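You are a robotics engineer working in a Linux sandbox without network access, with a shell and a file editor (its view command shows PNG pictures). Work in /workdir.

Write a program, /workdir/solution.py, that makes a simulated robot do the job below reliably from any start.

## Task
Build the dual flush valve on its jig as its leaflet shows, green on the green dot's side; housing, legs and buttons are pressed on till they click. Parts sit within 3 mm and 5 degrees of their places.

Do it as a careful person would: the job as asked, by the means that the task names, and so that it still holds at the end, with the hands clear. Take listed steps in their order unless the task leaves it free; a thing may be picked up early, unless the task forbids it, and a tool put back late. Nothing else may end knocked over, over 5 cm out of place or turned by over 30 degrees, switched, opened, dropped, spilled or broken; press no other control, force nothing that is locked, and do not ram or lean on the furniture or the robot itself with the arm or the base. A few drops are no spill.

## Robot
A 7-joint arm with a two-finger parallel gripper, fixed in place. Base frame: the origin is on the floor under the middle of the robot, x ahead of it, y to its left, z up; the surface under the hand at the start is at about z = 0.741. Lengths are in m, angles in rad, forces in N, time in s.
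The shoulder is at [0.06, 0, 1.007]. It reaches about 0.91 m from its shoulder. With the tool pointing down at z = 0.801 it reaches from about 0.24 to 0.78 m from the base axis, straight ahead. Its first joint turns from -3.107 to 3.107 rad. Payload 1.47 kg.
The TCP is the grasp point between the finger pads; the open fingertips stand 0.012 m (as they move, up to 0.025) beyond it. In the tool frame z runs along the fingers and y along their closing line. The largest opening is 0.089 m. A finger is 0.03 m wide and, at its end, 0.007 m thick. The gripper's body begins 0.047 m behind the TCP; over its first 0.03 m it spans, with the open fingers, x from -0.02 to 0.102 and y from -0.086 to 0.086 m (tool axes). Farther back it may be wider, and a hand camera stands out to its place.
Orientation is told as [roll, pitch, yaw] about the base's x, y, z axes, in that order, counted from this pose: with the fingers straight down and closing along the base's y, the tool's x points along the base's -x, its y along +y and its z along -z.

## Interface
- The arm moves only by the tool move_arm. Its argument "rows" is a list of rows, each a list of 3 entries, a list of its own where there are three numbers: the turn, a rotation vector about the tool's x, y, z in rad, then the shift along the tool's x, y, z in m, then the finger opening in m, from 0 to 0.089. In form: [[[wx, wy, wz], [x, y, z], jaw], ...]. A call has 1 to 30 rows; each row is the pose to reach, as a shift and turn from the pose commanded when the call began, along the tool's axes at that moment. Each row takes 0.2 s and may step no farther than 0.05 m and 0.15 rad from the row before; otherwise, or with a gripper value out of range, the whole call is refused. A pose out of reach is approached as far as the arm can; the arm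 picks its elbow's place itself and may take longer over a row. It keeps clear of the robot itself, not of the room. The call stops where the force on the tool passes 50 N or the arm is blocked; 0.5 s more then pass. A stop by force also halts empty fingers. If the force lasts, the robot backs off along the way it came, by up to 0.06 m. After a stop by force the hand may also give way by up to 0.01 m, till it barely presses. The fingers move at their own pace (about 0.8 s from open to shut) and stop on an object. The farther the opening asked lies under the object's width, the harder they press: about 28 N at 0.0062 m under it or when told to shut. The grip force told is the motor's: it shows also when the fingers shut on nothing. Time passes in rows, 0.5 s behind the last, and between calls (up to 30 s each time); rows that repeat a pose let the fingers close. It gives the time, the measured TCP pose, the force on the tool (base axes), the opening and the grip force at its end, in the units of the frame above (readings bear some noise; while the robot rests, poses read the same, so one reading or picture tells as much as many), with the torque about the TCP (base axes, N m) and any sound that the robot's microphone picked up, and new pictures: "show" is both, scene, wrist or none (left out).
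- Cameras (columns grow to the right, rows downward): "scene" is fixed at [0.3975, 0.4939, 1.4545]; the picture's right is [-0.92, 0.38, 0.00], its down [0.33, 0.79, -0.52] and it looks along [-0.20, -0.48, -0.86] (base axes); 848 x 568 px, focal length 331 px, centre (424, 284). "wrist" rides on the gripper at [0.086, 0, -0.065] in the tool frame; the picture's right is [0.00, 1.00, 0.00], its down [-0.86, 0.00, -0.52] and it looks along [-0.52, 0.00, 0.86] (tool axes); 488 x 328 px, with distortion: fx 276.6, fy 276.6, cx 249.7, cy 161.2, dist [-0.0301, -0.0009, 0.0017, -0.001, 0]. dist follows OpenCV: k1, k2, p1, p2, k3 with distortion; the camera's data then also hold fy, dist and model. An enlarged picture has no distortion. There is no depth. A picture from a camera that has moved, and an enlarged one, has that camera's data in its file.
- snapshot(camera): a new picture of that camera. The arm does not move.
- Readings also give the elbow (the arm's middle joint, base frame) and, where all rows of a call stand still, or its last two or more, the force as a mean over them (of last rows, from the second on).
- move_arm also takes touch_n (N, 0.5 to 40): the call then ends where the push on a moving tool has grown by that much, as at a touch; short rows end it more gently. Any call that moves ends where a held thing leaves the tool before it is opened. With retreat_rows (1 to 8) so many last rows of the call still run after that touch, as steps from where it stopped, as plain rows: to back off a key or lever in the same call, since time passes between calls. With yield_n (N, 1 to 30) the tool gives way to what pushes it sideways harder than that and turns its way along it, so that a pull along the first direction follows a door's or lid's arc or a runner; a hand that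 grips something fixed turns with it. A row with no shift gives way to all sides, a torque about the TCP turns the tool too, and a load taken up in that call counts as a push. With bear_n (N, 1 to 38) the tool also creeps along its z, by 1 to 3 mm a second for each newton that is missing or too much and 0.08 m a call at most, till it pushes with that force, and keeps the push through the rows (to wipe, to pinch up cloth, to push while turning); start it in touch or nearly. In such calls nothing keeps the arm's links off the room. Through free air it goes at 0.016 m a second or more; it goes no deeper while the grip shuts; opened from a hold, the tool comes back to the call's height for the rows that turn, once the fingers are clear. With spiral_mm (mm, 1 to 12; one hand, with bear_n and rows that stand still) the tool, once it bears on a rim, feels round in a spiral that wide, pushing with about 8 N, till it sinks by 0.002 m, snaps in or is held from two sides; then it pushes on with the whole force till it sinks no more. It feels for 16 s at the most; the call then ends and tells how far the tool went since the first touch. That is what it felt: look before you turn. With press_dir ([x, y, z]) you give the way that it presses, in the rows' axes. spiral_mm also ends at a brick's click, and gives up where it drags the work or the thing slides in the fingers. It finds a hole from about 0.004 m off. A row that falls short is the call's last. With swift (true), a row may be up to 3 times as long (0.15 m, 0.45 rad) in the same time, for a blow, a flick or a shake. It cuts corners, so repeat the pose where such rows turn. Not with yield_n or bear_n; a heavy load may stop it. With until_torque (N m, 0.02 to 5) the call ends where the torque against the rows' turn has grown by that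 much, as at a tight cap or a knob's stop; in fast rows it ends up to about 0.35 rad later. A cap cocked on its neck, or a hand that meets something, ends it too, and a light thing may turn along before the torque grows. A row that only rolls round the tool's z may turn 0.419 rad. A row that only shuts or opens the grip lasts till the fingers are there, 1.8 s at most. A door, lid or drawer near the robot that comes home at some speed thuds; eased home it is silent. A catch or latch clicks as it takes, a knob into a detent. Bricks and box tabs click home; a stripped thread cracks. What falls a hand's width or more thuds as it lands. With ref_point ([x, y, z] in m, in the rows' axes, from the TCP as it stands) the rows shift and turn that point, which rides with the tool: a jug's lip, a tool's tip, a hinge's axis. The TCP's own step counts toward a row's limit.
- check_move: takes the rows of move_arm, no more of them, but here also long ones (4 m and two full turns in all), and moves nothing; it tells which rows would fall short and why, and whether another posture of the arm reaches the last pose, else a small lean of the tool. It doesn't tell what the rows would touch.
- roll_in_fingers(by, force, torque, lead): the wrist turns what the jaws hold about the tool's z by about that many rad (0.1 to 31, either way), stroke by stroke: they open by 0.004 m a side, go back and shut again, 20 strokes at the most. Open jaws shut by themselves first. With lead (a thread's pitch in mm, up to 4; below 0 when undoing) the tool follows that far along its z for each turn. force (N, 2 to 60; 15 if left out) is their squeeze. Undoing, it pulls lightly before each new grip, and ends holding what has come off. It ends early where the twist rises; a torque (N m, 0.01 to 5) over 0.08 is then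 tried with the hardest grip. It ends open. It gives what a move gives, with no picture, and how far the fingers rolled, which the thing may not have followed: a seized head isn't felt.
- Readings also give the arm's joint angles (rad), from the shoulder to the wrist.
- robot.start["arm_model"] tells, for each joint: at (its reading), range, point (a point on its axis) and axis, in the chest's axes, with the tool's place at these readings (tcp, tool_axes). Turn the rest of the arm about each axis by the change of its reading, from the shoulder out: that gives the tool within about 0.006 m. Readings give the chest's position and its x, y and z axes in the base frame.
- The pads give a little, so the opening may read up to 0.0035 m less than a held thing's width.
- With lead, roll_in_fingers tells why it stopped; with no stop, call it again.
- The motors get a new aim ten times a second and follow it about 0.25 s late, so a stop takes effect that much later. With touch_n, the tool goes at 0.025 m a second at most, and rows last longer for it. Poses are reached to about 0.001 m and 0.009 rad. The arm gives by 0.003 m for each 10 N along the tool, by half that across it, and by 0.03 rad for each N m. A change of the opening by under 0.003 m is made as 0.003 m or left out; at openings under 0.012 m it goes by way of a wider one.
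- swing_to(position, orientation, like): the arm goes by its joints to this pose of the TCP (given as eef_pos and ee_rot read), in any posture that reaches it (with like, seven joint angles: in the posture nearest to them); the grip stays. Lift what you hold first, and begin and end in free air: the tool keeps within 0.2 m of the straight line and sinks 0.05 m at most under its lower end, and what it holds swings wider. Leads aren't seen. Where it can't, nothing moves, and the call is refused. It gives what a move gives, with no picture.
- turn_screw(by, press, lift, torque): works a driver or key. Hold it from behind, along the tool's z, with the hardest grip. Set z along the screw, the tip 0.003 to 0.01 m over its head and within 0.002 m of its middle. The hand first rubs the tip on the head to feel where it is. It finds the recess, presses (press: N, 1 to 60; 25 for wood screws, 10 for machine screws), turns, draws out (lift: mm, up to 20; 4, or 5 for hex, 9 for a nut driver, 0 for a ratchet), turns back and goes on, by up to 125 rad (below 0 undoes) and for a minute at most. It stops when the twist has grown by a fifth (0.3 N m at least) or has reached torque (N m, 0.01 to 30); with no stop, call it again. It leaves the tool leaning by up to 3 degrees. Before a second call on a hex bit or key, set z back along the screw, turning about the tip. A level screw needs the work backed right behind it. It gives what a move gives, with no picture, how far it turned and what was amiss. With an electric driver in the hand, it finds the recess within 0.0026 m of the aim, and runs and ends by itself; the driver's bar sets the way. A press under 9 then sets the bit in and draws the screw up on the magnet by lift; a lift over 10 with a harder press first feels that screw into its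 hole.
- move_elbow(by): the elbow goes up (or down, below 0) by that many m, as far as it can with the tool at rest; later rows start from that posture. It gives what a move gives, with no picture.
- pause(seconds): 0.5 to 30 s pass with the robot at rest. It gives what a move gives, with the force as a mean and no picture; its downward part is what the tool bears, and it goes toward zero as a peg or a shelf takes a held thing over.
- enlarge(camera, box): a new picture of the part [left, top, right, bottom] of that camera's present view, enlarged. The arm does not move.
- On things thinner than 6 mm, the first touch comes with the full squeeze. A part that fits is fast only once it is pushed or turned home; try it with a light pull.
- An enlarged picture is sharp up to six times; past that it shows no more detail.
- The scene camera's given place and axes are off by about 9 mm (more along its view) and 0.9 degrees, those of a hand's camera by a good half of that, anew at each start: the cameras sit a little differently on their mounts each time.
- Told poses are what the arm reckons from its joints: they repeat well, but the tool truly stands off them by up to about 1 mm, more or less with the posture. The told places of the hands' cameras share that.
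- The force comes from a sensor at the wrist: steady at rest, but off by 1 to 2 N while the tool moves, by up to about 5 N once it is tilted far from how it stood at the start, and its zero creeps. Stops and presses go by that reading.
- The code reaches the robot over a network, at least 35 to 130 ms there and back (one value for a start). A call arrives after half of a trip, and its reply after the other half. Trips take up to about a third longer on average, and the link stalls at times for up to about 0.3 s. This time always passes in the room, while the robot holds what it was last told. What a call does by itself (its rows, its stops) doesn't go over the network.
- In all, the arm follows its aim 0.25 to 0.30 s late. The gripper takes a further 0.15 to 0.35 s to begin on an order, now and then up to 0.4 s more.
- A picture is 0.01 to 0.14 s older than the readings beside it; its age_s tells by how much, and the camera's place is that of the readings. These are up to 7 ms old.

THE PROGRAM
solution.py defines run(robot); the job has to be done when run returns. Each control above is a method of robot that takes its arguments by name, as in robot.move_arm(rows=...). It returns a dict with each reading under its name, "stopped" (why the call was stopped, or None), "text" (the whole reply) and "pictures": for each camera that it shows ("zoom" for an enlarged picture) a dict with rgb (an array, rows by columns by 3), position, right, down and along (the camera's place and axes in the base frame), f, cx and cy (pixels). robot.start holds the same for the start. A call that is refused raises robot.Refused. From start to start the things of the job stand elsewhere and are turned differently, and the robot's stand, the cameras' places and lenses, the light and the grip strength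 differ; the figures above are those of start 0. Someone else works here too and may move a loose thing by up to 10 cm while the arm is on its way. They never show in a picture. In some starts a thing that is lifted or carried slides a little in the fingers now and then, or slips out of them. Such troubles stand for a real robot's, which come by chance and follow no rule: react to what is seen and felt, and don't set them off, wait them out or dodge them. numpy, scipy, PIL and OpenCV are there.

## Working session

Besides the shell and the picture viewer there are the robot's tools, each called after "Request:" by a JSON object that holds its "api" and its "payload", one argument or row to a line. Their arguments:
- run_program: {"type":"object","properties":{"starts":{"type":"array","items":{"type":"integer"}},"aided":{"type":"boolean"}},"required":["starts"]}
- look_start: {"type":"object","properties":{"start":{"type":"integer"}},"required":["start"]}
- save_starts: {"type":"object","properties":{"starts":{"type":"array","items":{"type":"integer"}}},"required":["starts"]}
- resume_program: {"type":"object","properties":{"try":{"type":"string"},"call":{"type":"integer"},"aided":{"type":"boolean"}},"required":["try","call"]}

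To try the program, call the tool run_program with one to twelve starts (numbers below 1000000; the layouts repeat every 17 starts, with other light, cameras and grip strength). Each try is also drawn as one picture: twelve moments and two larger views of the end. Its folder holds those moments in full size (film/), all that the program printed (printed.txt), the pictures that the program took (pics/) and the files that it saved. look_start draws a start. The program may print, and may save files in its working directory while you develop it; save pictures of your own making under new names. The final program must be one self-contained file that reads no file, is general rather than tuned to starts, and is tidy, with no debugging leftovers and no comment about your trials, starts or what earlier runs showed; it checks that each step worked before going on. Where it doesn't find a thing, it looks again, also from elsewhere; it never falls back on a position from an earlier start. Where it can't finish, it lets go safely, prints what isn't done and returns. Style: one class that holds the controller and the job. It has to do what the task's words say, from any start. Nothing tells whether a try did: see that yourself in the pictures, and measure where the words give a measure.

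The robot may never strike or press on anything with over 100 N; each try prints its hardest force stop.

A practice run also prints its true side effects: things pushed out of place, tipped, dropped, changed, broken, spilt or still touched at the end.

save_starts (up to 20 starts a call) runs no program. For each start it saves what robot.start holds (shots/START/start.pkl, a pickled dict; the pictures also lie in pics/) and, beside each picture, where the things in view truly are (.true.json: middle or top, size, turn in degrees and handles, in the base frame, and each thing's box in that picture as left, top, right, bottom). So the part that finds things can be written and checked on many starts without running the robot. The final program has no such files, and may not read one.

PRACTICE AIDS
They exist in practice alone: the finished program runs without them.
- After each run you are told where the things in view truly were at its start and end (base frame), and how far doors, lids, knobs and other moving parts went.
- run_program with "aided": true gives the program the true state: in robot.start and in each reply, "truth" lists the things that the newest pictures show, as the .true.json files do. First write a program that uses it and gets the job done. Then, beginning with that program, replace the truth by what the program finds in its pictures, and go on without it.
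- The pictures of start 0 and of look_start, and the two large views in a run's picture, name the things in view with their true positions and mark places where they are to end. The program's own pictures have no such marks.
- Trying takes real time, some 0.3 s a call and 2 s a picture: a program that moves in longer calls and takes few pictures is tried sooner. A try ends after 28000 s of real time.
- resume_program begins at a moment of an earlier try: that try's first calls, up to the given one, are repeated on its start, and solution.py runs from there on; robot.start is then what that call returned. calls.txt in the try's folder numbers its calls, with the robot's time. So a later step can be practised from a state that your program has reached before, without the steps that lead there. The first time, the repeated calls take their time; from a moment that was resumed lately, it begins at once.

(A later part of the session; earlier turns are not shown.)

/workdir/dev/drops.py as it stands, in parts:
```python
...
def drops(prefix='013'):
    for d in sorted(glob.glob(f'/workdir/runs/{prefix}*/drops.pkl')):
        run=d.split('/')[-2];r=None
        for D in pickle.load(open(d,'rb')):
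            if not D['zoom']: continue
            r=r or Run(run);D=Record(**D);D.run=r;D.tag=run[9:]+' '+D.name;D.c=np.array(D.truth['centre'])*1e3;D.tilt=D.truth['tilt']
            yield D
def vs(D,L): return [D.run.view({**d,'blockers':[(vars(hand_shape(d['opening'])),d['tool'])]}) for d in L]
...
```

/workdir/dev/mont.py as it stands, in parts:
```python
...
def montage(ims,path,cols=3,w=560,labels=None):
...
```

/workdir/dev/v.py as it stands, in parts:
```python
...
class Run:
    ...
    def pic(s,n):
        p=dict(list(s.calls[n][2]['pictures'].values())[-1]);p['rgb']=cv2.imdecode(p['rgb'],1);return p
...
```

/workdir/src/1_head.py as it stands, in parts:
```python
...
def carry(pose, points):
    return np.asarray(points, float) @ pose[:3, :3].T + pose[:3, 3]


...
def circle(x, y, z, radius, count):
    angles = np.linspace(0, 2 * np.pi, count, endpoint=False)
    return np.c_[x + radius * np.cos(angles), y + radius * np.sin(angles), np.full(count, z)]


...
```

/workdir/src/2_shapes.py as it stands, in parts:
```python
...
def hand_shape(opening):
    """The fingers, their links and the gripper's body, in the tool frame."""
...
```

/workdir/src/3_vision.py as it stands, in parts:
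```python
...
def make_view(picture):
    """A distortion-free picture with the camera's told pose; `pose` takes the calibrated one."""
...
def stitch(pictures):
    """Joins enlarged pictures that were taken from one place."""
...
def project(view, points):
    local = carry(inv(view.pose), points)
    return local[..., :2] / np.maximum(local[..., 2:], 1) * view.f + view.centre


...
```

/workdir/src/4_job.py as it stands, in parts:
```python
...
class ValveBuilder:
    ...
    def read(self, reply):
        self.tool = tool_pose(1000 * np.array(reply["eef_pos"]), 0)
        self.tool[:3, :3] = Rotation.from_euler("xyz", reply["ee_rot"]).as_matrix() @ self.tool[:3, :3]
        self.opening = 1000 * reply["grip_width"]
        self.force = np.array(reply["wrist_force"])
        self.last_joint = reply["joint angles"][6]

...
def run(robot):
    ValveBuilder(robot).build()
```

```bash
cd /workdir; sed -n 331,600p src/4_job.py
```

```text
        while self.clearance(tool, 89, points) < 25:
            tool = self.drawn_in(raised(tool, 20))
        while norm((self.wrist(tool) - self.shoulder)[:2]) < 160:
            tool = rigid(10 * unit((over[:3, 3] - self.shoulder) * (1, 1, 0))) @ tool
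        self.travel(tool)

    def find_jig(self):
        ahead = self.azimuth(self.tool)
        self.jaw = 89
        self.move(raised(self.tool, max(1090 - self.tool[2, 3], 0)))
        for radius, turn in product((520, 400), (0, -0.45, 0.45, -0.9, 0.9, -1.35, 1.35)):
            azimuth = np.clip(ahead + turn, -2, 2)
            place = (*(self.shoulder[:2] + radius * np.array([np.cos(azimuth), np.sin(azimuth)])), 1130)
            self.move(tool_pose(place, azimuth + np.pi, LOOK_DOWN))
            view = self.look()
            for found in detect(view, SHAPES["jig"], 740, None, 15):
                LOG("jig", radius, turn, found.support, found.share)  #D
                self.white = np.median(spot_colours(view, carry(found.pose, SHAPES["jig"].spots["white"])), axis=0)
                return found.pose, view
        raise Setback("the jig is nowhere to be seen")

    def calibrate(self):
        """Finds the jig, and learns from it and from the fingers how the camera really sits on the hand."""
        jig, first_view = self.find_jig()
        jig_views, finger_views = [first_view], []
        for height, turn, opening in ((270, -1.25, 89), (170, -1, 60), (200, -0.5, 30), (170, 0, 89)):
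            self.jaw = opening
            self.move(self.drawn_in(tool_pose(carry(jig, (0, 0, height)), yaw_of(jig) + turn * np.pi)))
            jig_views.append(self.look(carry(jig, circle(0, 0, 40, 75, 12))))
            if opening < 89:
                finger_views.append(self.look(carry(self.tool, edge_points(finger_edges(opening))[0]), 45))
                finger_views[-1].blockers = []
        view, form = finger_views[-1], finger_edges(finger_views[-1].opening)
        guesses = [fit([view], form, nudged(view.tool, view.pose, (0, 0, depth, 0, 0, 0)), (18, 18, 0, 0, 0, 0),
                       (20, 20, 20, 0, 0, 0), view.pose).pose for depth in range(-16, 17, 4)]
        fingers = max((fit([view], form, guess, (4, 4, 4, 0, 0, 0), (20, 20, 20, 0, 0, 0)) for guess in guesses),
                      key=lambda found: found.support)
        step = inv(view.told) @ view.tool @ inv(fingers.pose) @ view.told
        for _ in range(4):
            self.mount_error = self.mount_error @ step
            for view in jig_views + finger_views:
                view.pose = view.told @ self.mount_error
            if _ == 0:
                jig = fit([first_view], SHAPES["jig"], jig, (18, 18, 18, 0, 0, 0), (30, 30, 30, 0, 0, 0.1)).pose
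            step, jig, supports = solve_mount(jig, jig_views, finger_views)
        LOG("mount", twist(self.mount_error) * [1, 1, 1, 1e3, 1e3, 1e3], np.array(supports), twist(jig), TRUE("jig", jig))  #D
        if min(supports) < 0.5:
            raise Setback("the hand camera could not be calibrated")
        self.places.update(jig=jig, bench=jig)
        self.table = jig[2, 3]

    def on_bench(self, name, pose, view):
        """Whether a thing can stand there: on the free bench top, in sight and clear of all others."""
        x, y, _ = carry(inv(self.places["bench"]), pose[:3, 3])
        body = carry(pose, SURFACES[name] * (0.8, 0.8, 1))
        return (-470 < x < 500 and -270 < y < 300 and in_sight(view, body, self.things(name)).mean() > 0.5
                and all(distance(form, carry(inv(at), body)) > 0 for form, at in self.things(name)))

    def spot(self, name, views):
        """Enters a loose thing's place, if the pictures show it."""
        found = [(f, view) for view in views for f in detect(view, SHAPES[name], self.table, self.white)
                 if self.on_bench(name, f.pose, view)]
        pegs = [peg for peg, spec in PARTS.items() if name == "block" and spec.peg and peg not in self.mounted]
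        for f, view in found:
            for peg in pegs:
                seen = fit([view], SHAPES[peg], f.pose @ PARTS[peg].slot, (2, 2, 0, 0, 0, 0), (2, 2, 0, 0, 0, 0),
                           others=[(SHAPES[name], f.pose)])
                f.support += seen.support * colours_agree(view, SHAPES[peg], seen.pose, self.white)
        if found:
            best = max((f for f, _ in found), key=lambda f: f.support)
            self.places[name] = best.pose
            self.places.update({peg: best.pose @ PARTS[peg].slot for peg in pegs})
            LOG(" spot", name, round(best.support, 2), len(found), carry(inv(self.places["jig"]), best.pose[:3, 3]).round(), TRUE(name, best.pose))  #D

    def survey(self):
        """Finds all loose things anew, from further places as long as any is missing."""
        loose = [name for name in ("block", "housing", "bridge", "bezel", "float", "seal ring", "plunger",
                                   "green button", "blue button", "ring weight") if name not in self.mounted]
        bench, views = self.places["bench"], []
        for count, spot in enumerate(SURVEY_SPOTS, 1):
            self.hover(carry(bench, (*spot, 0)), 490)
            views.append(self.overview())
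            if count < 3:
                continue
            self.places = {name: self.places[name] for name in ("jig", "bench", *self.mounted)}
            self.places["leaflet"] = find_leaflet(views, bench).pose
            for name in loose:
                self.spot(name, views)
            if all(name in self.places for name in loose):
                return

    def measure(self, name, view, span=6):
        """Corrects a resting thing's place by a close picture. Tells whether the picture bears it out."""
        form, pose, others = SHAPES[name], self.places[name], self.things(name)
        turn = span / 60 if form.lines or tilt_of(pose) > 0.1 else 0
        middle = upright(carry(pose, SURFACES[name].mean(0)), yaw_of(pose))
        low_view = view.pose[2, 2] > -0.75
        found = fit([view], form, pose, (span, span, 0, 0, 0, turn), (9, 9, 0.4 * low_view, 0, 0, 3 * turn), middle, others)
        LOG("  measure", name, FIT(found, pose, [view], name, others, middle), TRUE(name, found.pose))  #D
        if found.support < 0.5 or found.share < 0.2:
            return False
        self.places[name] = found.pose
        return True

    # ------------------------------------------------------------ handling

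    def check_hold(self, stop=None):
        if self.held and (self.opening < self.held.opening - 2 or "left the tool" in str(stop)):
            name, self.lost_at, self.held = self.held.name, self.tool[:3, 3], None
            self.fallen.add(name)
            raise Setback(f"the {name} slipped out of the fingers")

    def look_at_hold(self):
        """Sees whether the held part has slid or swung in the fingers, and corrects its pose in the hand."""
        name, pose, others = self.held.name, self.tool @ self.held.pose, self.things()
        view, spec = self.look_at(name, pose, 20), PARTS[name]
        height = min(carry(inv(self.held.pose), (0, 0, 15))[2], spec.top - 3)
        pads = upright(carry(pose, (0, 0, height)), yaw_of(self.tool))
        steady = fit([view], spec.form, pose, np.zeros(6), (0.15, 0.3, 0.5, 0.003, 0.01, 0.003), pads, others)
        across = 5 * np.sin(tilt_of(self.tool))
        slid = fit([view], spec.form, steady.pose, (across * (not spec.peg), 0, 8, 0, 0.12, 0),
                   (0.15 + across / 2, 0.3, 5, 0.003, 0.1, 0.003), pads, others)
        found = slid if slid.support > steady.support + 0.03 else steady
        LOG("  in hand", FIT(found, pose, [view], name, others, pads), steady.support, slid.support, TRUE(name, found.pose))  #D
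        if found.support > 0.45:
            self.held.pose = inv(self.tool) @ found.pose

    def pick(self, name):
        grip, planned = self.plan_grip(name), self.places[name]
        self.jaw = grip.opening
        self.tried_grips.append(grip.tool)
        self.travel(grip.above)
        if not self.measure(name, self.look_at(name, planned, 25)):
            del self.places[name]
            raise Setback(f"the {name} is no longer where it was")
        change = self.places[name] @ inv(planned)
        tool, above = change @ grip.tool, change @ grip.above
        way = self.line(above, tool, 4.5)
        if tilt_of(planned) > 0.1:
            way = way[:-1] + self.line(way[-2], raised(tool, -1), 1.2)
        self.follow(self.line(self.tool, above, 4) + way, touch_n=4)
        if self.tool[2, 3] > tool[2, 3] + 3:
            self.move(above, 5)
            raise Setback(f"the hand met something on its way to the {name}")
        self.set_jaw(grip.stance.width - (6 if name == "seal ring" else 14))
        LOG("  gripped", self.opening, _D.calls[-1][2]["grasp_force"], self.force, twist(inv(tool) @ self.tool)[:3])  #D
        if abs(self.opening - grip.stance.width + 1) > 3:
            self.set_jaw(grip.opening)
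            self.move(above, 5)
            raise Setback(f"the fingers did not get hold of the {name}")
        off_centre = (inv(self.tool) @ change @ grip.turned @ PARTS[name].middle)[1, 3]
        self.places[name] = rigid(-off_centre * self.tool[:3, 1]) @ change @ grip.turned
        self.measure(name, self.look_at(name, self.places[name]), 4)
        self.held = Record(name=name, pose=inv(self.tool) @ self.places.pop(name), opening=self.opening,
                           stance=grip.stance)
        self.move(raised(self.tool, grip.lift), 5)

    def carry_to(self, goal):
        """Carries the held part low over the bench, and lifts it only near its goal."""
        points, away = self.obstacles(), (self.tool - goal)[:3, 3] * (1, 1, 0)
        near = rigid(unit(away) * min(norm(away), 160)) @ goal
        headroom = lowest(goal @ self.held.pose, SURFACES[self.held.name]) - self.table - 25
        for low in (raised(near, -down) for down in np.arange(headroom, 20, -20)):
            if self.strain(low) == 0 and self.clearance(low, self.opening, points, self.held) > 20:
                return self.travel(low, goal)
        return self.travel(goal)

    def let_go(self):
        """Opens the fingers and draws them up clear of the part."""
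        name, pose, self.held = self.held.name, self.tool @ self.held.pose, None
        self.places[name] = pose
        self.set_jaw(self.opening + 8)
        top = carry(pose, SURFACES[name])[:, 2].max()
        self.move(raised(self.tool, top + 9 - lowest(self.tool, tip_corners(self.opening))), 7)

    def aim_at_guides(self, name):
        """The jig's pose as the things that guide the held part stand now."""
        spec, jig = PARTS[name], self.places["jig"]
        view = self.look(np.vstack([carry(self.places[guide], SURFACES[guide]) for guide in spec.guides]))
        view.blockers.append((spec.form, self.tool @ self.held.pose))
        shifts = []
        for guide in spec.guides:
            if view.pose[2, 2] < -0.6:
                self.measure(guide, view, 2)
            nominal = PARTS[guide].seat if guide in PARTS else np.eye(4)
            shifts.append((self.places[guide] @ inv(nominal) @ spec.seat - jig @ spec.seat)[:3, 3] * (1, 1, 0))
        return rigid(np.mean(shifts, axis=0)) @ jig

    def insert(self, name):
        """Lowers the held part onto its seat by touch; where it lands on a rim, it tries again close by."""
        spec, held = PARTS[name], self.held
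        seat = self.plan_seat(name)
        self.carry_to(raised(self.places["jig"] @ seat @ inv(held.pose), spec.stroke + 30))
        self.look_at_hold()
        seat = self.aim_at_guides(name) @ seat
        for hop in HOPS:
            tool, drop = seat @ inv(held.pose), self.let_go_height()
            tool = rigid(carry(upright((0, 0, 0), yaw_of(tool)), (*hop, 0))) @ tool
            self.settle(raised(tool, spec.stroke + 4), held.pose[:3, 3])
            self.move(raised(self.tool, -spec.stroke - 4 + (drop or -7)), 1.6, touch_n=6)
            height = (self.tool @ held.pose)[2, 3] - seat[2, 3]
            LOG("  lowered", hop, self.force @ self.places["jig"][:3, :3], (self.tool @ held.pose - seat)[:3, 3] @ self.places["jig"][:3, :3], TRUE(name, seat))  #D
            if height < drop + 4:
                self.let_go()
                self.places[name] = self.places["jig"] @ spec.seat
                self.mounted.append(name)
                return
            self.move(raised(self.tool, max(spec.stroke - height, 0) + 4), 4)
            self.look_at_hold()
        raise Setback(f"the {name} does not go onto its seat")

    def press(self, name):
        """Presses on a part's top with the fingertips till it clicks, without pushing it sideways."""
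        self.set_jaw(31 if name == "housing" else 0)
        tip, top = (0, 0, fingertip(self.jaw)), carry(self.places[name], (0, 0, PARTS[name].top))
        self.settle(tool_pose(top + (0, 0, tip[2] + 7), lean_and_yaw(self.tool)[1]), tip)
        rest, spot, pushed = self.force, carry(self.tool, tip), np.zeros(3)
        inward = unit((self.shoulder - top) * (1, 1, 0))
        self.move(raised(self.tool, -5), 2)
        while not self.clicked and (self.force - rest)[2] < 40 and pushed[2] > -40:
            sideways = 0.15 * (self.force - rest) + 0.5 * (spot - carry(self.tool, tip)) + 0.3 * inward
            shift = np.array([*sideways[:2], -2.5])
            if not self.follow([rigid(shift / 2) @ self.tool, rigid(shift) @ self.tool]):
                break
            pushed += shift
            LOG("  pressed", (carry(self.tool, tip) - top) @ self.places["jig"][:3, :3], (self.force - rest) @ self.places["jig"][:3, :3], sideways @ self.places["jig"][:3, :2])  #D
        eased = rigid(-pushed) @ self.tool
        self.follow(self.line(self.tool, eased, 5) + self.line(eased, raised(eased, 14), 7))
        if not self.clicked:
            raise Setback(f"the {name} did not click")

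    def mount(self, name):
        self.tried_grips, self.clicked = [], False
        for attempt in range(4):
            try:
                LOG("==", name, attempt)  #D
                if name in self.fallen:  #D
                    return  #D
                if name not in self.places:
                    self.survey()
                if name not in self.places:
                    raise Setback(f"the {name} is nowhere to be seen")
                if name not in self.mounted:
                    self.pick(name)
                    self.insert(name)
                if PARTS[name].clicks and not self.clicked:
                    self.press(name)
                if not self.measure(name, self.look_at(name, self.places[name]), 3):
                    LOG("UNVERIFIED")  #D
                return
            except Setback as setback:
                print(setback)
                LOG("SETBACK", setback)  #D
                if self.held:
                    raise

    def build(self):
        self.calibrate()
        for name in PARTS:
            self.mount(name)


def run(robot):
    ValveBuilder(robot).build()
```

```bash
cd /workdir/dev; cat drops.py; echo ------; cat t18.py; echo ------; cat exp3.py; echo -----; cat harness.py; echo ----; cat build.py; echo ----; cat core.py
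```

```text
from v import *
import os
def drops(prefix='013'):
    for d in sorted(glob.glob(f'/workdir/runs/{prefix}*/drops.pkl')):
        run=d.split('/')[-2];r=None
        for D in pickle.load(open(d,'rb')):
            if not D['zoom']: continue
            r=r or Run(run);D=Record(**D);D.run=r;D.tag=run[9:]+' '+D.name;D.c=np.array(D.truth['centre'])*1e3;D.tilt=D.truth['tilt']
            yield D
def vs(D,L): return [D.run.view({**d,'blockers':[(vars(hand_shape(d['opening'])),d['tool'])]}) for d in L]
if __name__=='__main__':
    ims=[];lab=[]
    for D in drops():
        if D.tag in sys.argv[1:]:
            for d in D.zoom: ims.append(D.run.pic(d['call'])['rgb'][:,80:408]);lab.append(f'{D.tag} {D.tilt}')
    montage(ims,'a.png',6,260,lab)
------
from drops import *
import time
def supports(D,views):
    bench=D.places['bench'];grid=carry(bench,np.array(list(product(range(-560,560,2),range(-260,290,2),[0]))))
    tops=np.vstack([carry(p,SURFACES[n]) for n,p in D.places.items() if n not in('bench','leaflet')])
    P=np.vstack([grid]+[tops]*2)
    x,y,_=carry(inv(D.places['leaflet']),P).T;P=P[(abs(x)>210)|(y<-95)]
    return P[np.any([in_picture(v,P) for v in views],0)]
if __name__=='__main__':
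  k,m=map(int,sys.argv[1:3])
  for i,D in enumerate(drops()):
    if i%m!=k or sys.argv[3:] and D.tag not in sys.argv[3:]: continue
    t0=time.time();V=vs(D,D.over);rng=np.random.default_rng(0);form=from_all_sides(SHAPES[D.name]);known=[(SHAPES[n],p) for n,p in D.places.items() if n!=D.name]
    maps=[clues(v,form.tint,D.white,known,D.table) for v in V];mid=PARTS[D.name].middle
    R=sift(V,maps,form,scatter(D.name,supports(D,V),300000,rng),mid,rng)
    E=[norm((r.pose@mid)[:3,3]-D.c) for r in R];rank=[j for j,e in enumerate(E) if e<15]
    print(D.tag,D.tilt,'%.0fs'%(time.time()-t0),'OK' if rank[:1]==[0] else 'RANK%s'%rank[:1],' '.join('%.2f/%.0f/%.0f'%(r.support,e,np.degrees(tilt_of(r.pose))) for r,e in list(zip(R,E))[:2 if rank[:1]==[0] else 4]),flush=True)
------

_S0={0: [0.232, 0.3456, 1.0521], 1: [0.397, 0.049, 1.0685], 2: [0.4085, 0.2176, 1.0809], 3: [0.2027, 0.4871, 1.0049], 4: [0.0153, 0.5154, 1.007], 5: [0.4757, 0.2435, 0.9872], 6: [0.455, -0.0855, 1.015], 7: [0.3707, 0.1258, 1.0894], 8: [0.0255, 0.4388, 1.0599], 9: [0.3863, 0.318, 1.0618], 10: [0.3937, 0.0374, 1.0837], 11: [0.4503, 0.0484, 1.0872], 12: [0.4235, 0.2407, 1.0767], 13: [0.2182, 0.3909, 1.0864], 14: [0.1776, 0.3234, 1.0775], 15: [0.2311, 0.3234, 1.0491], 16: [0.3113, 0.3798, 1.0053]}
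def _run(robot):
    s=min(_S0,key=lambda k:norm(np.subtract(_S0[k],robot.start['eef_pos'])));rng=np.random.default_rng(s)
    keep,tilted={1:(0,0),2:(0,1),3:(0,1),5:(5,0),7:(7,0),8:(8,0),10:(0,0),11:(0,1)}[s]
    b=ValveBuilder(robot);b.calibrate();b.survey();drops=[]
    def vd(v): return dict(call=v.call,pose=v.pose,tool=v.tool,opening=v.opening)
    for i,name in enumerate(PARTS):
        spec=PARTS[name]
        try:
            if i<keep:
                b.mount(name)
                if name not in b.fallen: continue
                keep=0
            else:
                LOG('==',name,0);b.tried_grips=[]
                try:
                    b.pick(name);seat=b.plan_seat(name);goal=raised(b.places['jig']@seat@inv(b.held.pose),spec.stroke+30)
                    if tilted:
                        at=b.tool[:3,3]*(1,1,0)+(0,0,b.table+170+spec.hold);y=b.azimuth(b.tool)+rng.choice([-1.57,1.57])+rng.uniform(-.5,.5)
                        b.travel(b.drawn_in(tool_pose(at,y,.75)@rigid(turn=(rng.uniform(-.4,.4),0,0))));b.held=None;b.set_jaw(spec.width+8);b.lost_at=b.tool[:3,3]
                    else:
                        F=b.follow;P=[]
                        b.follow=lambda poses:P.extend(poses) or False
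                        try: b.carry_to(goal)
                        except Setback: pass
                        del b.follow
                        k=int(rng.integers(max(len(P)-12,2),len(P)));o=b.tool
                        if k>20: b.follow(P[:k-15]);o=P[k-16];P=P[k-15:];k=15
                        st=[twist(inv(o)@p) for p in P[:k+3]]
                        b.held=None;b.read(robot.move_arm(rows=[[x[3:].tolist(),(x[:3]/1e3).tolist(),(b.jaw if j<k-2 else spec.width+6)/1e3] for j,x in enumerate(st)]))
                        b.set_jaw(spec.width+6);b.lost_at=b.tool[:3,3]
                except Setback as e:
                    LOG('SETBACK',e)
                    if b.held: b.held=None;b.set_jaw(89);b.lost_at=b.tool[:3,3]
                    elif name not in b.fallen: continue
            fr=upright(b.lost_at,b.azimuth(rigid(b.lost_at)));V=[];T=[]
            for y in (-80,80):
                b.hover(carry(fr,(-50,y,0)),400);V.append(vd(b.overview()))
                for c in _D.calls[-5:]: T+=[t for t in c[2].get('truth',[]) if t['name']==_NM[name]]
            T=[t for t in T if not any(norm(carry(p,(0,0,60))-np.array(t['centre'])*1e3)<4 for n,p in b.places.items() if 'leg' in n and 'leg' in name)]
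            Z=[]
            if T:
                c=np.array(T[-1]['centre'])*1e3;fr=upright(c,b.azimuth(rigid(c)))
                if c[2]>b.table-10:
                    for xy in ((-65,112),(130,0),(-65,-112)):
                        b.hover(carry(fr,(*xy,0)),330);r=norm(SURFACES[name]-(0,0,spec.top/2),axis=1).max()
                        Z.append(vd(b.look(circle(*c,r,12),8)))
                LOG('NOTE',name,'from',carry(inv(b.places['jig']),b.lost_at).round(),'to',carry(inv(b.places['jig']),c).round(),T[-1]['tilt'])
            else: LOG('NOTE',name,'unseen')
            drops.append(dict(name=name,over=V,zoom=Z,truth=T[-1] if T else None,lost=b.lost_at,places=dict(b.places),white=b.white,table=b.table,mounted=list(b.mounted)))
            _pk.dump(drops,open('drops.pkl','wb'))
        except Setback as e: LOG('SETBACK',e)
-----


# ---- development harness
import pickle as _pk, time as _time, traceback as _tb
np.set_printoptions(precision=2, suppress=True, linewidth=200)
_D = Record(out=None, calls=[], fits=[], truth={}, t=0, n=0, views={})
_NM = {'seal ring':'seal ring','plunger':'plunger tube','float':'yellow float','ring weight':'ring weight','housing':'valve housing','block':'drilled block','bridge':'black bridge','bezel':'button bezel','green button':'large flush button','blue button':'small flush button','jig':'valve base','green rod':'green push rod','blue rod':'blue push rod','first leg':'bridge leg','second leg':'bridge leg','leaflet':'leaflet'}
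def LOG(*a):
    text = ' '.join('%.2f' % x if isinstance(x, float) else ' '.join(str(x).split()).replace('[ ', '[') if isinstance(x, np.ndarray) else str(x) for x in a)
    if _D.out: _D.out.write(f'{_D.n} {text}\n'); _D.out.flush()
    elif getattr(_D, 'echo', 0): print(_D.n, text)
def TRUE(name, pose):
    ts = _D.truth.get(_NM.get(name))
    if not ts: return ''
    es = [(carry(pose, (0, 0, t['size'][2] * 500)) - 1000 * np.array(t['centre']), t) for t in ts]
    e, t = min(es, key=lambda x: norm(x[0]))
    return 'T(%.1f %.1f %.1f tilt %s)' % (*e, t.get('tilt'))
def FIT(found, guess, views, name, others, frame=None):
    frame = guess if frame is None else frame
    _D.fits.append(dict(n=_D.n, name=name, pose=found.pose, guess=guess, frame=frame, support=found.support, others=[([k for k in SHAPES if SHAPES[k] is f][0], p) for f, p in others],
        views=[dict(call=v.call, pose=v.pose, tool=v.tool, opening=v.opening, blockers=[(vars(f), p) for f, p in v.blockers]) for v in views]))
    d = twist(inv(frame) @ found.pose @ inv(guess) @ frame)
    return 's%.2f v%.2f d(%.2f %.2f %.2f|%.0f %.0f %.0f)' % (found.support, found.share, *d[:3], *d[3:] * 1e3)
_make_view = make_view
def make_view(picture):
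    v = _make_view(picture); v.call = _D.n; return v
class _Spy:
    def __init__(s, robot): s._r = robot; s.start = robot.start; s.Refused = robot.Refused; s._note('start', {}, robot.start)
    def _note(s, name, kw, r):
        _D.n = len(_D.calls); r = dict(r)
        r['pictures'] = {k: {**p, 'rgb': cv2.imencode('.png', p['rgb'])[1]} for k, p in r.get('pictures', {}).items()}
        _D.calls.append((name, kw, r))
        if r.get('truth'):
            _D.truth = {}
            for t in r['truth']: _D.truth.setdefault(t['name'], []).append(t)
        if r.get('stopped') and 'touch' not in str(r['stopped']): LOG('    STOP', str(r['stopped'])[:150])
        for k in r:
            if 'sound' in k or 'heard' in k: LOG('    SOUND', k, r[k])
    def __getattr__(s, name):
        def call(**kw):
            r = getattr(s._r, name)(**kw); s._note(name, kw, r); return r
        return call
_run = run
def run(robot):
    _D.out = open('log.txt', 'w'); t0 = _time.time()
    try: _run(_Spy(robot))
    except Exception: LOG(_tb.format_exc()); print(_tb.format_exc()[-600:])
    LOG('END real %.0f cpu %.0f' % (_time.time() - t0, _time.process_time()))
    _pk.dump(dict(calls=_D.calls, fits=_D.fits), open('log.pkl', 'wb'))
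----
import glob,sys
src=''.join(open(f).read() for f in sorted(glob.glob('/workdir/src/[0-9]_*.py')))
if 'final' in sys.argv: src=''.join(l for l in src.splitlines(True) if not l.rstrip().endswith('#D'))
else: src+=open('/workdir/dev/harness.py').read()+''.join(open(f).read() for f in sys.argv[1:])
compile(src,'solution.py','exec');open('/workdir/solution.py','w').write(src);print(len(src.splitlines()),'lines')
----
import glob
exec(compile(''.join(open(f).read() for f in sorted(glob.glob('/workdir/src/[0-9]_*.py'))+['/workdir/dev/harness.py']),'/workdir/solution.py','exec'))
np.set_printoptions(precision=2,suppress=True,linewidth=170)
def draw(view,items,scale=1):
    im=cv2.resize(np.clip(view.rgb,0,255).astype(np.uint8),None,fx=scale,fy=scale,interpolation=cv2.INTER_CUBIC)
    for form,pose,*o in items:
        p=edge_profiles(view,form,pose,0,*o)
        if p:
            for u in (project(view,p.points)+.5)*scale-.5: cv2.circle(im,tuple(np.rint(u).astype(int)),0 if scale<2 else 1,(255,0,255),-1)
    return im
def model_residuals(form,obs,win=.5):
    "obs: list of (view,pose[,others])"
    import copy
    for ring in form.rings:
        f=copy.copy(form);f.rings=[ring];f.lines=[];f.mirror=True;A=[];D=[];W=[]
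        for v,pose,*o in obs:
            p=edge_profiles(v,f,pose,2*win,*o)
            if not p: continue
            d,w=nearest_edges(p,win);n=p.normals@pose[:3,:3];P=carry(inv(pose),p.points)-ring[:3]
            A.append(np.c_[n,(unit(P)*n).sum(1)]);D.append(d);W.append(w)
        if not A: print(ring,'unseen');continue
        A,D,W=np.vstack(A),np.concatenate(D),np.concatenate(W)
        x=np.linalg.solve((A.T*W)@A+np.eye(4)*.5,(A.T*W)@D)
        print(ring,'->',np.array(ring)+x,'w %.2f rms %.2f'%(W.mean(),np.sqrt((W*(D-A@x)**2).sum()/W.sum())))
    for line in form.lines:
        f=copy.copy(form);f.rings=[];f.lines=[line];f.mirror=True;A=[];D=[];W=[]
        for v,pose,*o in obs:
            p=edge_profiles(v,f,pose,2*win,*o)
            if not p: continue
            d,w=nearest_edges(p,win);A.append(p.normals@pose[:3,:3]);D.append(d);W.append(w)
        if not A: print(line,'unseen');continue
        A,D,W=np.vstack(A),np.concatenate(D),np.concatenate(W)
        x=np.linalg.solve((A.T*W)@A+np.eye(3)*.5,(A.T*W)@D)
        print(np.array(line).ravel(),'shift',x,'w %.2f rms %.2f'%(W.mean(),np.sqrt((W*(D-A@x)**2).sum()/W.sum())))
```

```bash
cd /workdir/dev; cat v.py; cat mont.py; cat > t19.py <<'E'
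from drops import *
ims=[];lab=[]
for D in drops():
    if D.tag in sys.argv[1:]:
        for v in vs(D,D.over):
            im=np.clip(v.rgb,0,255).astype(np.uint8).copy();u=project(v,D.c);cv2.circle(im,tuple(np.rint(u).astype(int)),60,(255,0,255),1)
            ims.append(im);lab.append(D.tag+' %s'%D.tilt)
    if len(sys.argv)<2: print(D.tag,D.tilt,carry(inv(D.places['jig']),D.c).round(),carry(inv(D.places['jig']),D.lost).round(),end=' | ')
if ims: montage(ims,'a.png',2,900,lab)
E
python3 t19.py
```

```text
from core import *
from mont import montage
import pickle,sys,glob
class Run:
    def __init__(s,name):
        d=pickle.load(open(glob.glob(f'/workdir/runs/*{name}/log.pkl')[-1],'rb'));s.calls=d['calls'];s.fits=d['fits']
    def pic(s,n):
        p=dict(list(s.calls[n][2]['pictures'].values())[-1]);p['rgb']=cv2.imdecode(p['rgb'],1);return p
    def view(s,d):
        v=make_view(s.pic(d['call']));v.pose=d['pose'];v.tool=d['tool'];v.opening=d['opening'];v.blockers=[(Record(**f),p) for f,p in d['blockers']];v.call=d['call'];return v
    def fit(s,n,k=-1):
        return s.expand([f for f in s.fits if f['n']==n][k])
    def expand(s,f):
        f=Record(**f);f.views=[s.view(d) for d in f.views];f.others=[(SHAPES[n],p) for n,p in f.others];f.form=SHAPES[f.name];return f
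if __name__=='__main__':
    ims=[];lab=[];W=420;cols=3;raw=0
    for a in sys.argv[1:]:
        if '_' in a: r=Run(a)
        elif a[0]=='w': W=int(a[1:])
        elif a[0]=='c': cols=int(a[1:])
        elif a=='raw': raw=1-raw
        else:
            n=int(a);fs=[r.expand(f) for f in r.fits if f['n']==n]
            im=draw(fs[0].views[0],[(f.form,f.pose,f.others) for f in {f.name:f for f in fs}.values()]) if fs and not raw else r.pic(n)['rgb']
            lab.append(f'{a} {im.shape[1]}x{im.shape[0]}');ims.append(im)
    montage(ims,'/workdir/dev/a.png',min(cols,len(ims)),W,lab)
import cv2, numpy as np
def montage(ims,path,cols=3,w=560,labels=None):
    out=[]
    h=int(w*ims[0].shape[0]/ims[0].shape[1])
    for i,im in enumerate(ims):
        im=cv2.resize(np.ascontiguousarray(im),(w,h),interpolation=cv2.INTER_AREA if w<im.shape[1] else cv2.INTER_CUBIC)
        if labels: cv2.putText(im,str(labels[i]),(3,14),0,.45,(255,255,0),1)
        out.append(im)
    while len(out)%cols: out.append(np.zeros_like(out[0]))
    M=np.vstack([np.hstack(out[i:i+cols]) for i in range(0,len(out),cols)])
    cv2.imwrite(path,M[...,::-1])
1 seal ring 0 [-107. -100.    4.] [-42. -53. 137.] | 1 plunger 97 [-178. -108.   16.] [-41. -20. 190.] | 1 float 90 [-124.  -31.   21.] [  1.  -0. 202.] | 1 ring weight 180 [ 12. -46.  46.] [  1.  -0. 190.] | 1 housing 90 [-264.  -31.   29.] [-158.  -25.  224.] | 1 first leg 0 [116. -14.  60.] [ 71. -11. 212.] | 1 second leg 72 [105.  -4.  45.] [ 43.   0. 193.] | 1 bridge 163 [  -6. -114.   24.] [  1.  -0. 220.] | 1 green rod 90 [137. -78.   4.] [118. -18. 273.] | 1 blue rod 90 [189.  29.   3.] [132. -18. 272.] | 1 bezel 180 [ 29. -93.   7.] [  1.   1. 233.] | 1 green button 90 [103. -18.  13.] [ 60.  16. 246.] | 1 blue button 90 [100. -65.  10.] [124.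  39. 245.] | 10 seal ring 0 [127. -15.   4.] [ -0.  -0. 136.] | 10 plunger 97 [ 13. -93.  16.] [  0.  -0. 191.] | 10 float 0 [ -75. -126.   15.] [ -66. -103.  203.] | 10 ring weight 0 [-155.  -13.    6.] [-137.   -8.  191.] | 10 first leg 98 [-40. -20.  48.] [-45.  -1. 194.] | 10 second leg 91 [318. -51.   7.] [ 77.  31. 193.] | 10 bridge 0 [  74. -130.    8.] [  80. -116.  218.] | 10 green rod 68 [ 5. 20. 57.] [-16.  -0. 274.] | 10 blue rod 90 [110.   1.   3.] [ 60.  15. 273.] | 10 bezel 0 [124. -66.   6.] [126. -98. 234.] | 10 green button 90 [329. -28.  12.] [135. -50. 244.] | 10 blue button 90 [264.  44.  10.] [102. -37. 244.] | 11 seal ring 0 [-261.   12.    5.] [-162.    9.  172.] | 11 plunger 97 [-317. -134.   17.] [-163. -122.  225.] | 11 ring weight 180 [-28. -89.   7.] [ -80. -164.  171.] | 11 housing 0 [-312.  -12.   34.] [-335.  -39.  209.] | 11 first leg 91 [293. 156.   9.] [132.  39. 247.] | 11 second leg 91 [260. 165.   9.] [173.  21. 247.] | 11 bridge 180 [ 434. -103.    8.] [ 367. -123.  172.] | 11 green rod 90 [311. 105.   4.] [215.   3. 227.] | 11 blue rod 90 [316. -38.   3.] [259. -14. 227.] | 11 bezel 90 [ 108. -175.   37.] [  68. -143.  172.] | 11 green button 0 [189. -63.  12.] [145. -79. 181.] | 11 blue button 90 [ 198. -148.   10.] [219. -35. 181.] | 2 seal ring 141 [ -23. -163.   15.] [-149. -172.  171.] | 2 plunger 97 [-346.   75.   16.] [-161.   49.  225.] | 2 float 23 [ 30. -99.  22.] [-123.  -93.  185.] | 2 ring weight 180 [ 243. -191.    5.] [ 107. -171.  172.] | 2 housing 90 [-288. -209.   28.] [-287.    6.  208.] | 2 first leg 91 [  51. -179.    7.] [180.   5. 248.] | 2 second leg 91 [266. -67.   8.] [203. -79. 247.] | 2 bridge 90 [181. -36.  18.] [184. -27. 173.] | 2 green rod 103 [ 282. -121.   11.] [249. -60. 227.] | 2 blue rod 90 [417.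 -22.   3.] [316.  -5. 227.] | 5 first leg 91 [-147.  -41.    9.] [-43.  -1. 194.] | 5 second leg 91 [228. -22.   8.] [ 43.   0. 193.] | 5 bridge 180 [  72. -140.    8.] [  74. -143.  218.] | 5 green rod 90 [126.  73.   4.] [-18.   0. 272.] | 5 blue rod 90 [141.  14.   3.] [ 84.  21. 273.] | 7 bridge 180 [ -60. -143.    8.] [ -0.   0. 219.] | 7 green rod 90 [121. -26.   4.] [  5.   2. 274.] | 7 blue rod 90 [100. -17.   3.] [ 16.  -1. 276.] | 7 green button 90 [141. -40.  14.] [ 26. -11. 243.] | 7 blue button 0 [281. -68.  12.] [ 18.  -1. 246.] | 
```

```bash
cd /workdir/dev; python3 t19.py '10 blue rod' '1 ring weight'
```

```text
(no output)
```

View /workdir/dev/a.png

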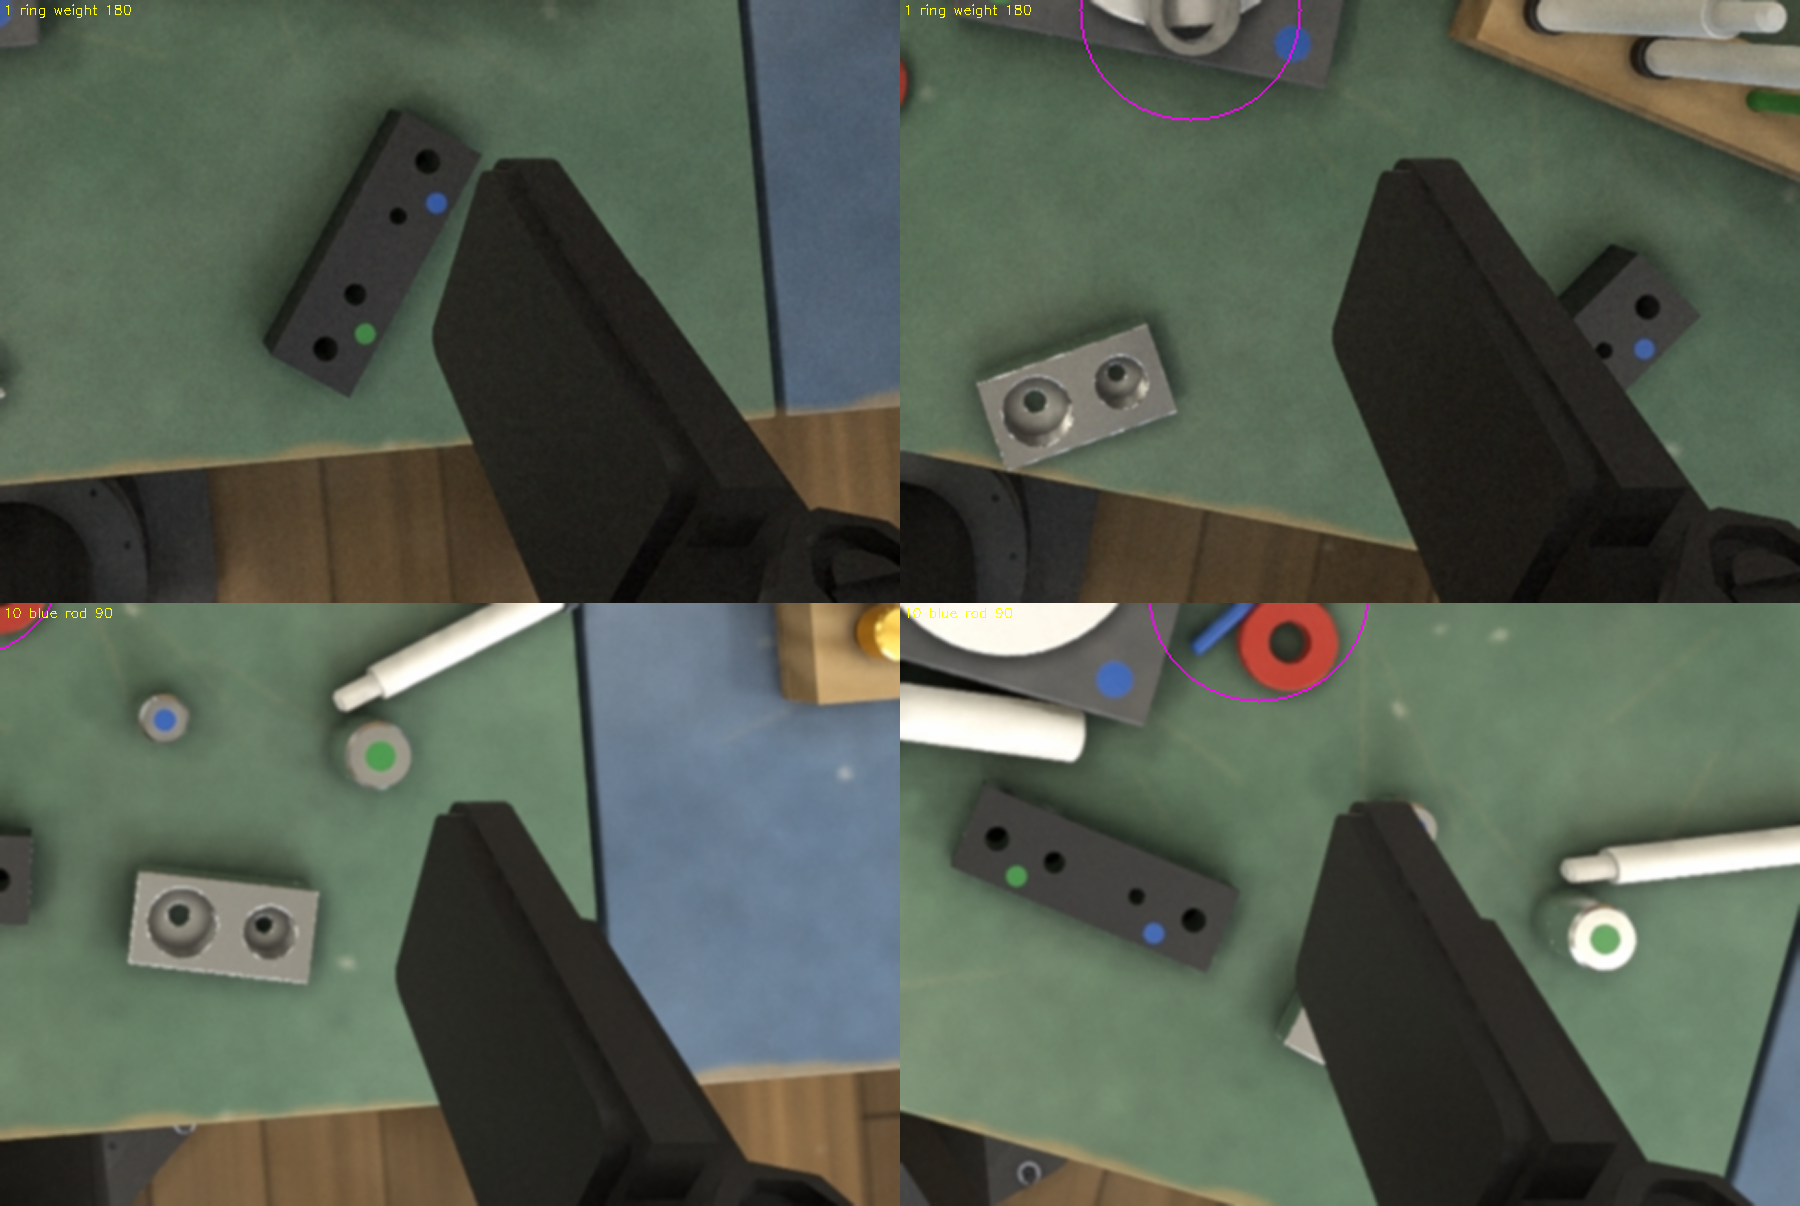

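```bash
cd /workdir/dev; python3 - <<'E'
s=open('drops.py').read()
s=s.replace("if __name__","""def ov(D):
    V=[]
    for d in D.over:
        v=make_view(stitch([D.run.pic(d['call']-k) for k in (3,2,1,0)]));v.pose=d['pose'];v.tool=d['tool'];v.opening=d['opening'];v.blockers=[(hand_shape(d['opening']),d['tool'])];V.append(v)
    return V
if __name__""",1)
open('drops.py','w').write(s)
for f in('t18.py','t19.py'):
    s=open(f).read().replace('vs(D,D.over)','ov(D)');open(f,'w').write(s)
E
export OMP_NUM_THREADS=1 OPENBLAS_NUM_THREADS=1; (python3 t18.py 0 2 > o0.txt &  python3 t18.py 1 2 > o1.txt; wait); cat o0.txt o1.txt | sort -k2 | grep -v OK; cat o0.txt o1.txt | grep -c OK
```

```text
1 bezel 180 5s RANK[] 0.50/117/79 0.47/123/100 0.47/196/111 0.47/204/112
7 blue button 0 4s RANK[] 0.36/543/76 0.35/548/81 0.35/306/101 0.34/331/116
11 blue button 90 5s RANK[4] 0.42/88/163 0.42/87/170 0.40/230/36 0.40/241/106
10 blue button 90 5s RANK[] 0.57/187/8 0.52/187/8 0.50/179/4 0.49/187/7
1 bridge 163 6s RANK[] 0.53/163/95 0.52/164/95 0.51/164/95 0.50/216/110
7 bridge 180 4s RANK[] 0.49/285/110 0.48/271/111 0.48/293/69 0.47/280/110
5 bridge 180 4s RANK[] 0.51/246/65 0.50/237/113 0.50/228/108 0.50/236/108
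1 first leg 0 8s RANK[] 0.24/491/38 0.24/477/62 0.24/491/62 0.24/546/69
2 first leg 91 6s RANK[] 0.25/21/87 0.25/24/117 0.24/68/72 0.24/494/80
11 first leg 91 6s RANK[] 0.27/353/103 0.24/636/67 0.24/630/77 0.24/635/61
5 first leg 91 6s RANK[] 0.28/267/116 0.26/224/124 0.24/221/162 0.24/217/147
10 first leg 98 7s RANK[] 0.25/107/103 0.25/100/92 0.24/107/98 0.24/100/90
7 green button 90 4s RANK[3] 0.37/405/75 0.37/393/71 0.36/263/111 0.36/6/75
10 green button 90 5s RANK[] 0.54/222/11 0.47/222/11 0.47/219/165
10 green rod 68 5s RANK[] 0.34/24/99 0.33/36/103 0.31/55/91
2 housing 90 4s RANK[] 0.26/527/49 0.26/529/132 0.24/551/135 0.23/531/138
1 housing 90 5s RANK[1] 0.35/122/92 0.33/13/85 0.33/131/92 0.32/129/92
1 ring weight 180 6s RANK[] 0.48/167/69 0.48/178/112 0.48/196/81 0.48/168/112
1 second leg 72 7s RANK[] 0.39/60/95 0.34/52/97 0.31/75/88
5 second leg 91 6s RANK[1] 0.27/524/150 0.26/10/89 0.26/243/107 0.24/266/96
11 second leg 91 6s RANK[] 0.27/324/104 0.27/447/79 0.27/336/104 0.26/441/76
2 second leg 91 6s RANK[] 0.30/242/90 0.24/213/40 0.24/218/39 0.23/259/104
10 second leg 91 7s RANK[] 0.29/647/27 0.28/313/95 0.27/312/103 0.27/658/40
34
```

```bash
cd /workdir/dev; cat o0.txt o1.txt | sort -k2 | grep OK | awk '{print $1,$2,$3,$4,$(NF-1)}' | tr '\n' '|'; python3 t19.py '7 bridge' '2 housing'
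```

```text
10 bezel 0 5s 0.56/2/173|11 bezel 90 4s 0.44/4/85|1 blue button 90 0.41/9/80|11 blue rod 90 0.44/9/106|7 blue rod 90 0.46/2/85|2 blue rod 90 0.47/3/94|5 blue rod 90 0.48/3/81|10 blue rod 90 0.48/2/91|1 blue rod 90 0.48/1/89|10 bridge 0 5s 0.56/2/6|11 bridge 180 4s 0.49/1/164|2 bridge 90 4s 0.48/2/84|10 float 0 5s 0.62/1/1|2 float 23 5s 0.57/2/156|1 float 90 6s 0.57/1/90|11 green button 0 0.55/3/12|1 green button 90 0.46/3/89|2 green rod 103 0.42/2/85|7 green rod 90 0.40/3/83|11 green rod 90 0.48/4/90|5 green rod 90 0.49/2/86|1 green rod 90 0.49/4/90|11 housing 0 4s 0.56/2/0|11 plunger 97 5s 0.54/2/96|2 plunger 97 5s 0.55/2/96|1 plunger 97 7s 0.52/1/97|10 plunger 97 7s 0.53/1/96|10 ring weight 0 0.62/1/3|2 ring weight 180 0.57/1/3|11 ring weight 180 0.60/1/175|11 seal ring 0 0.63/2/4|1 seal ring 0 0.62/1/178|10 seal ring 0 0.63/1/178|2 seal ring 141 0.51/2/26|
```

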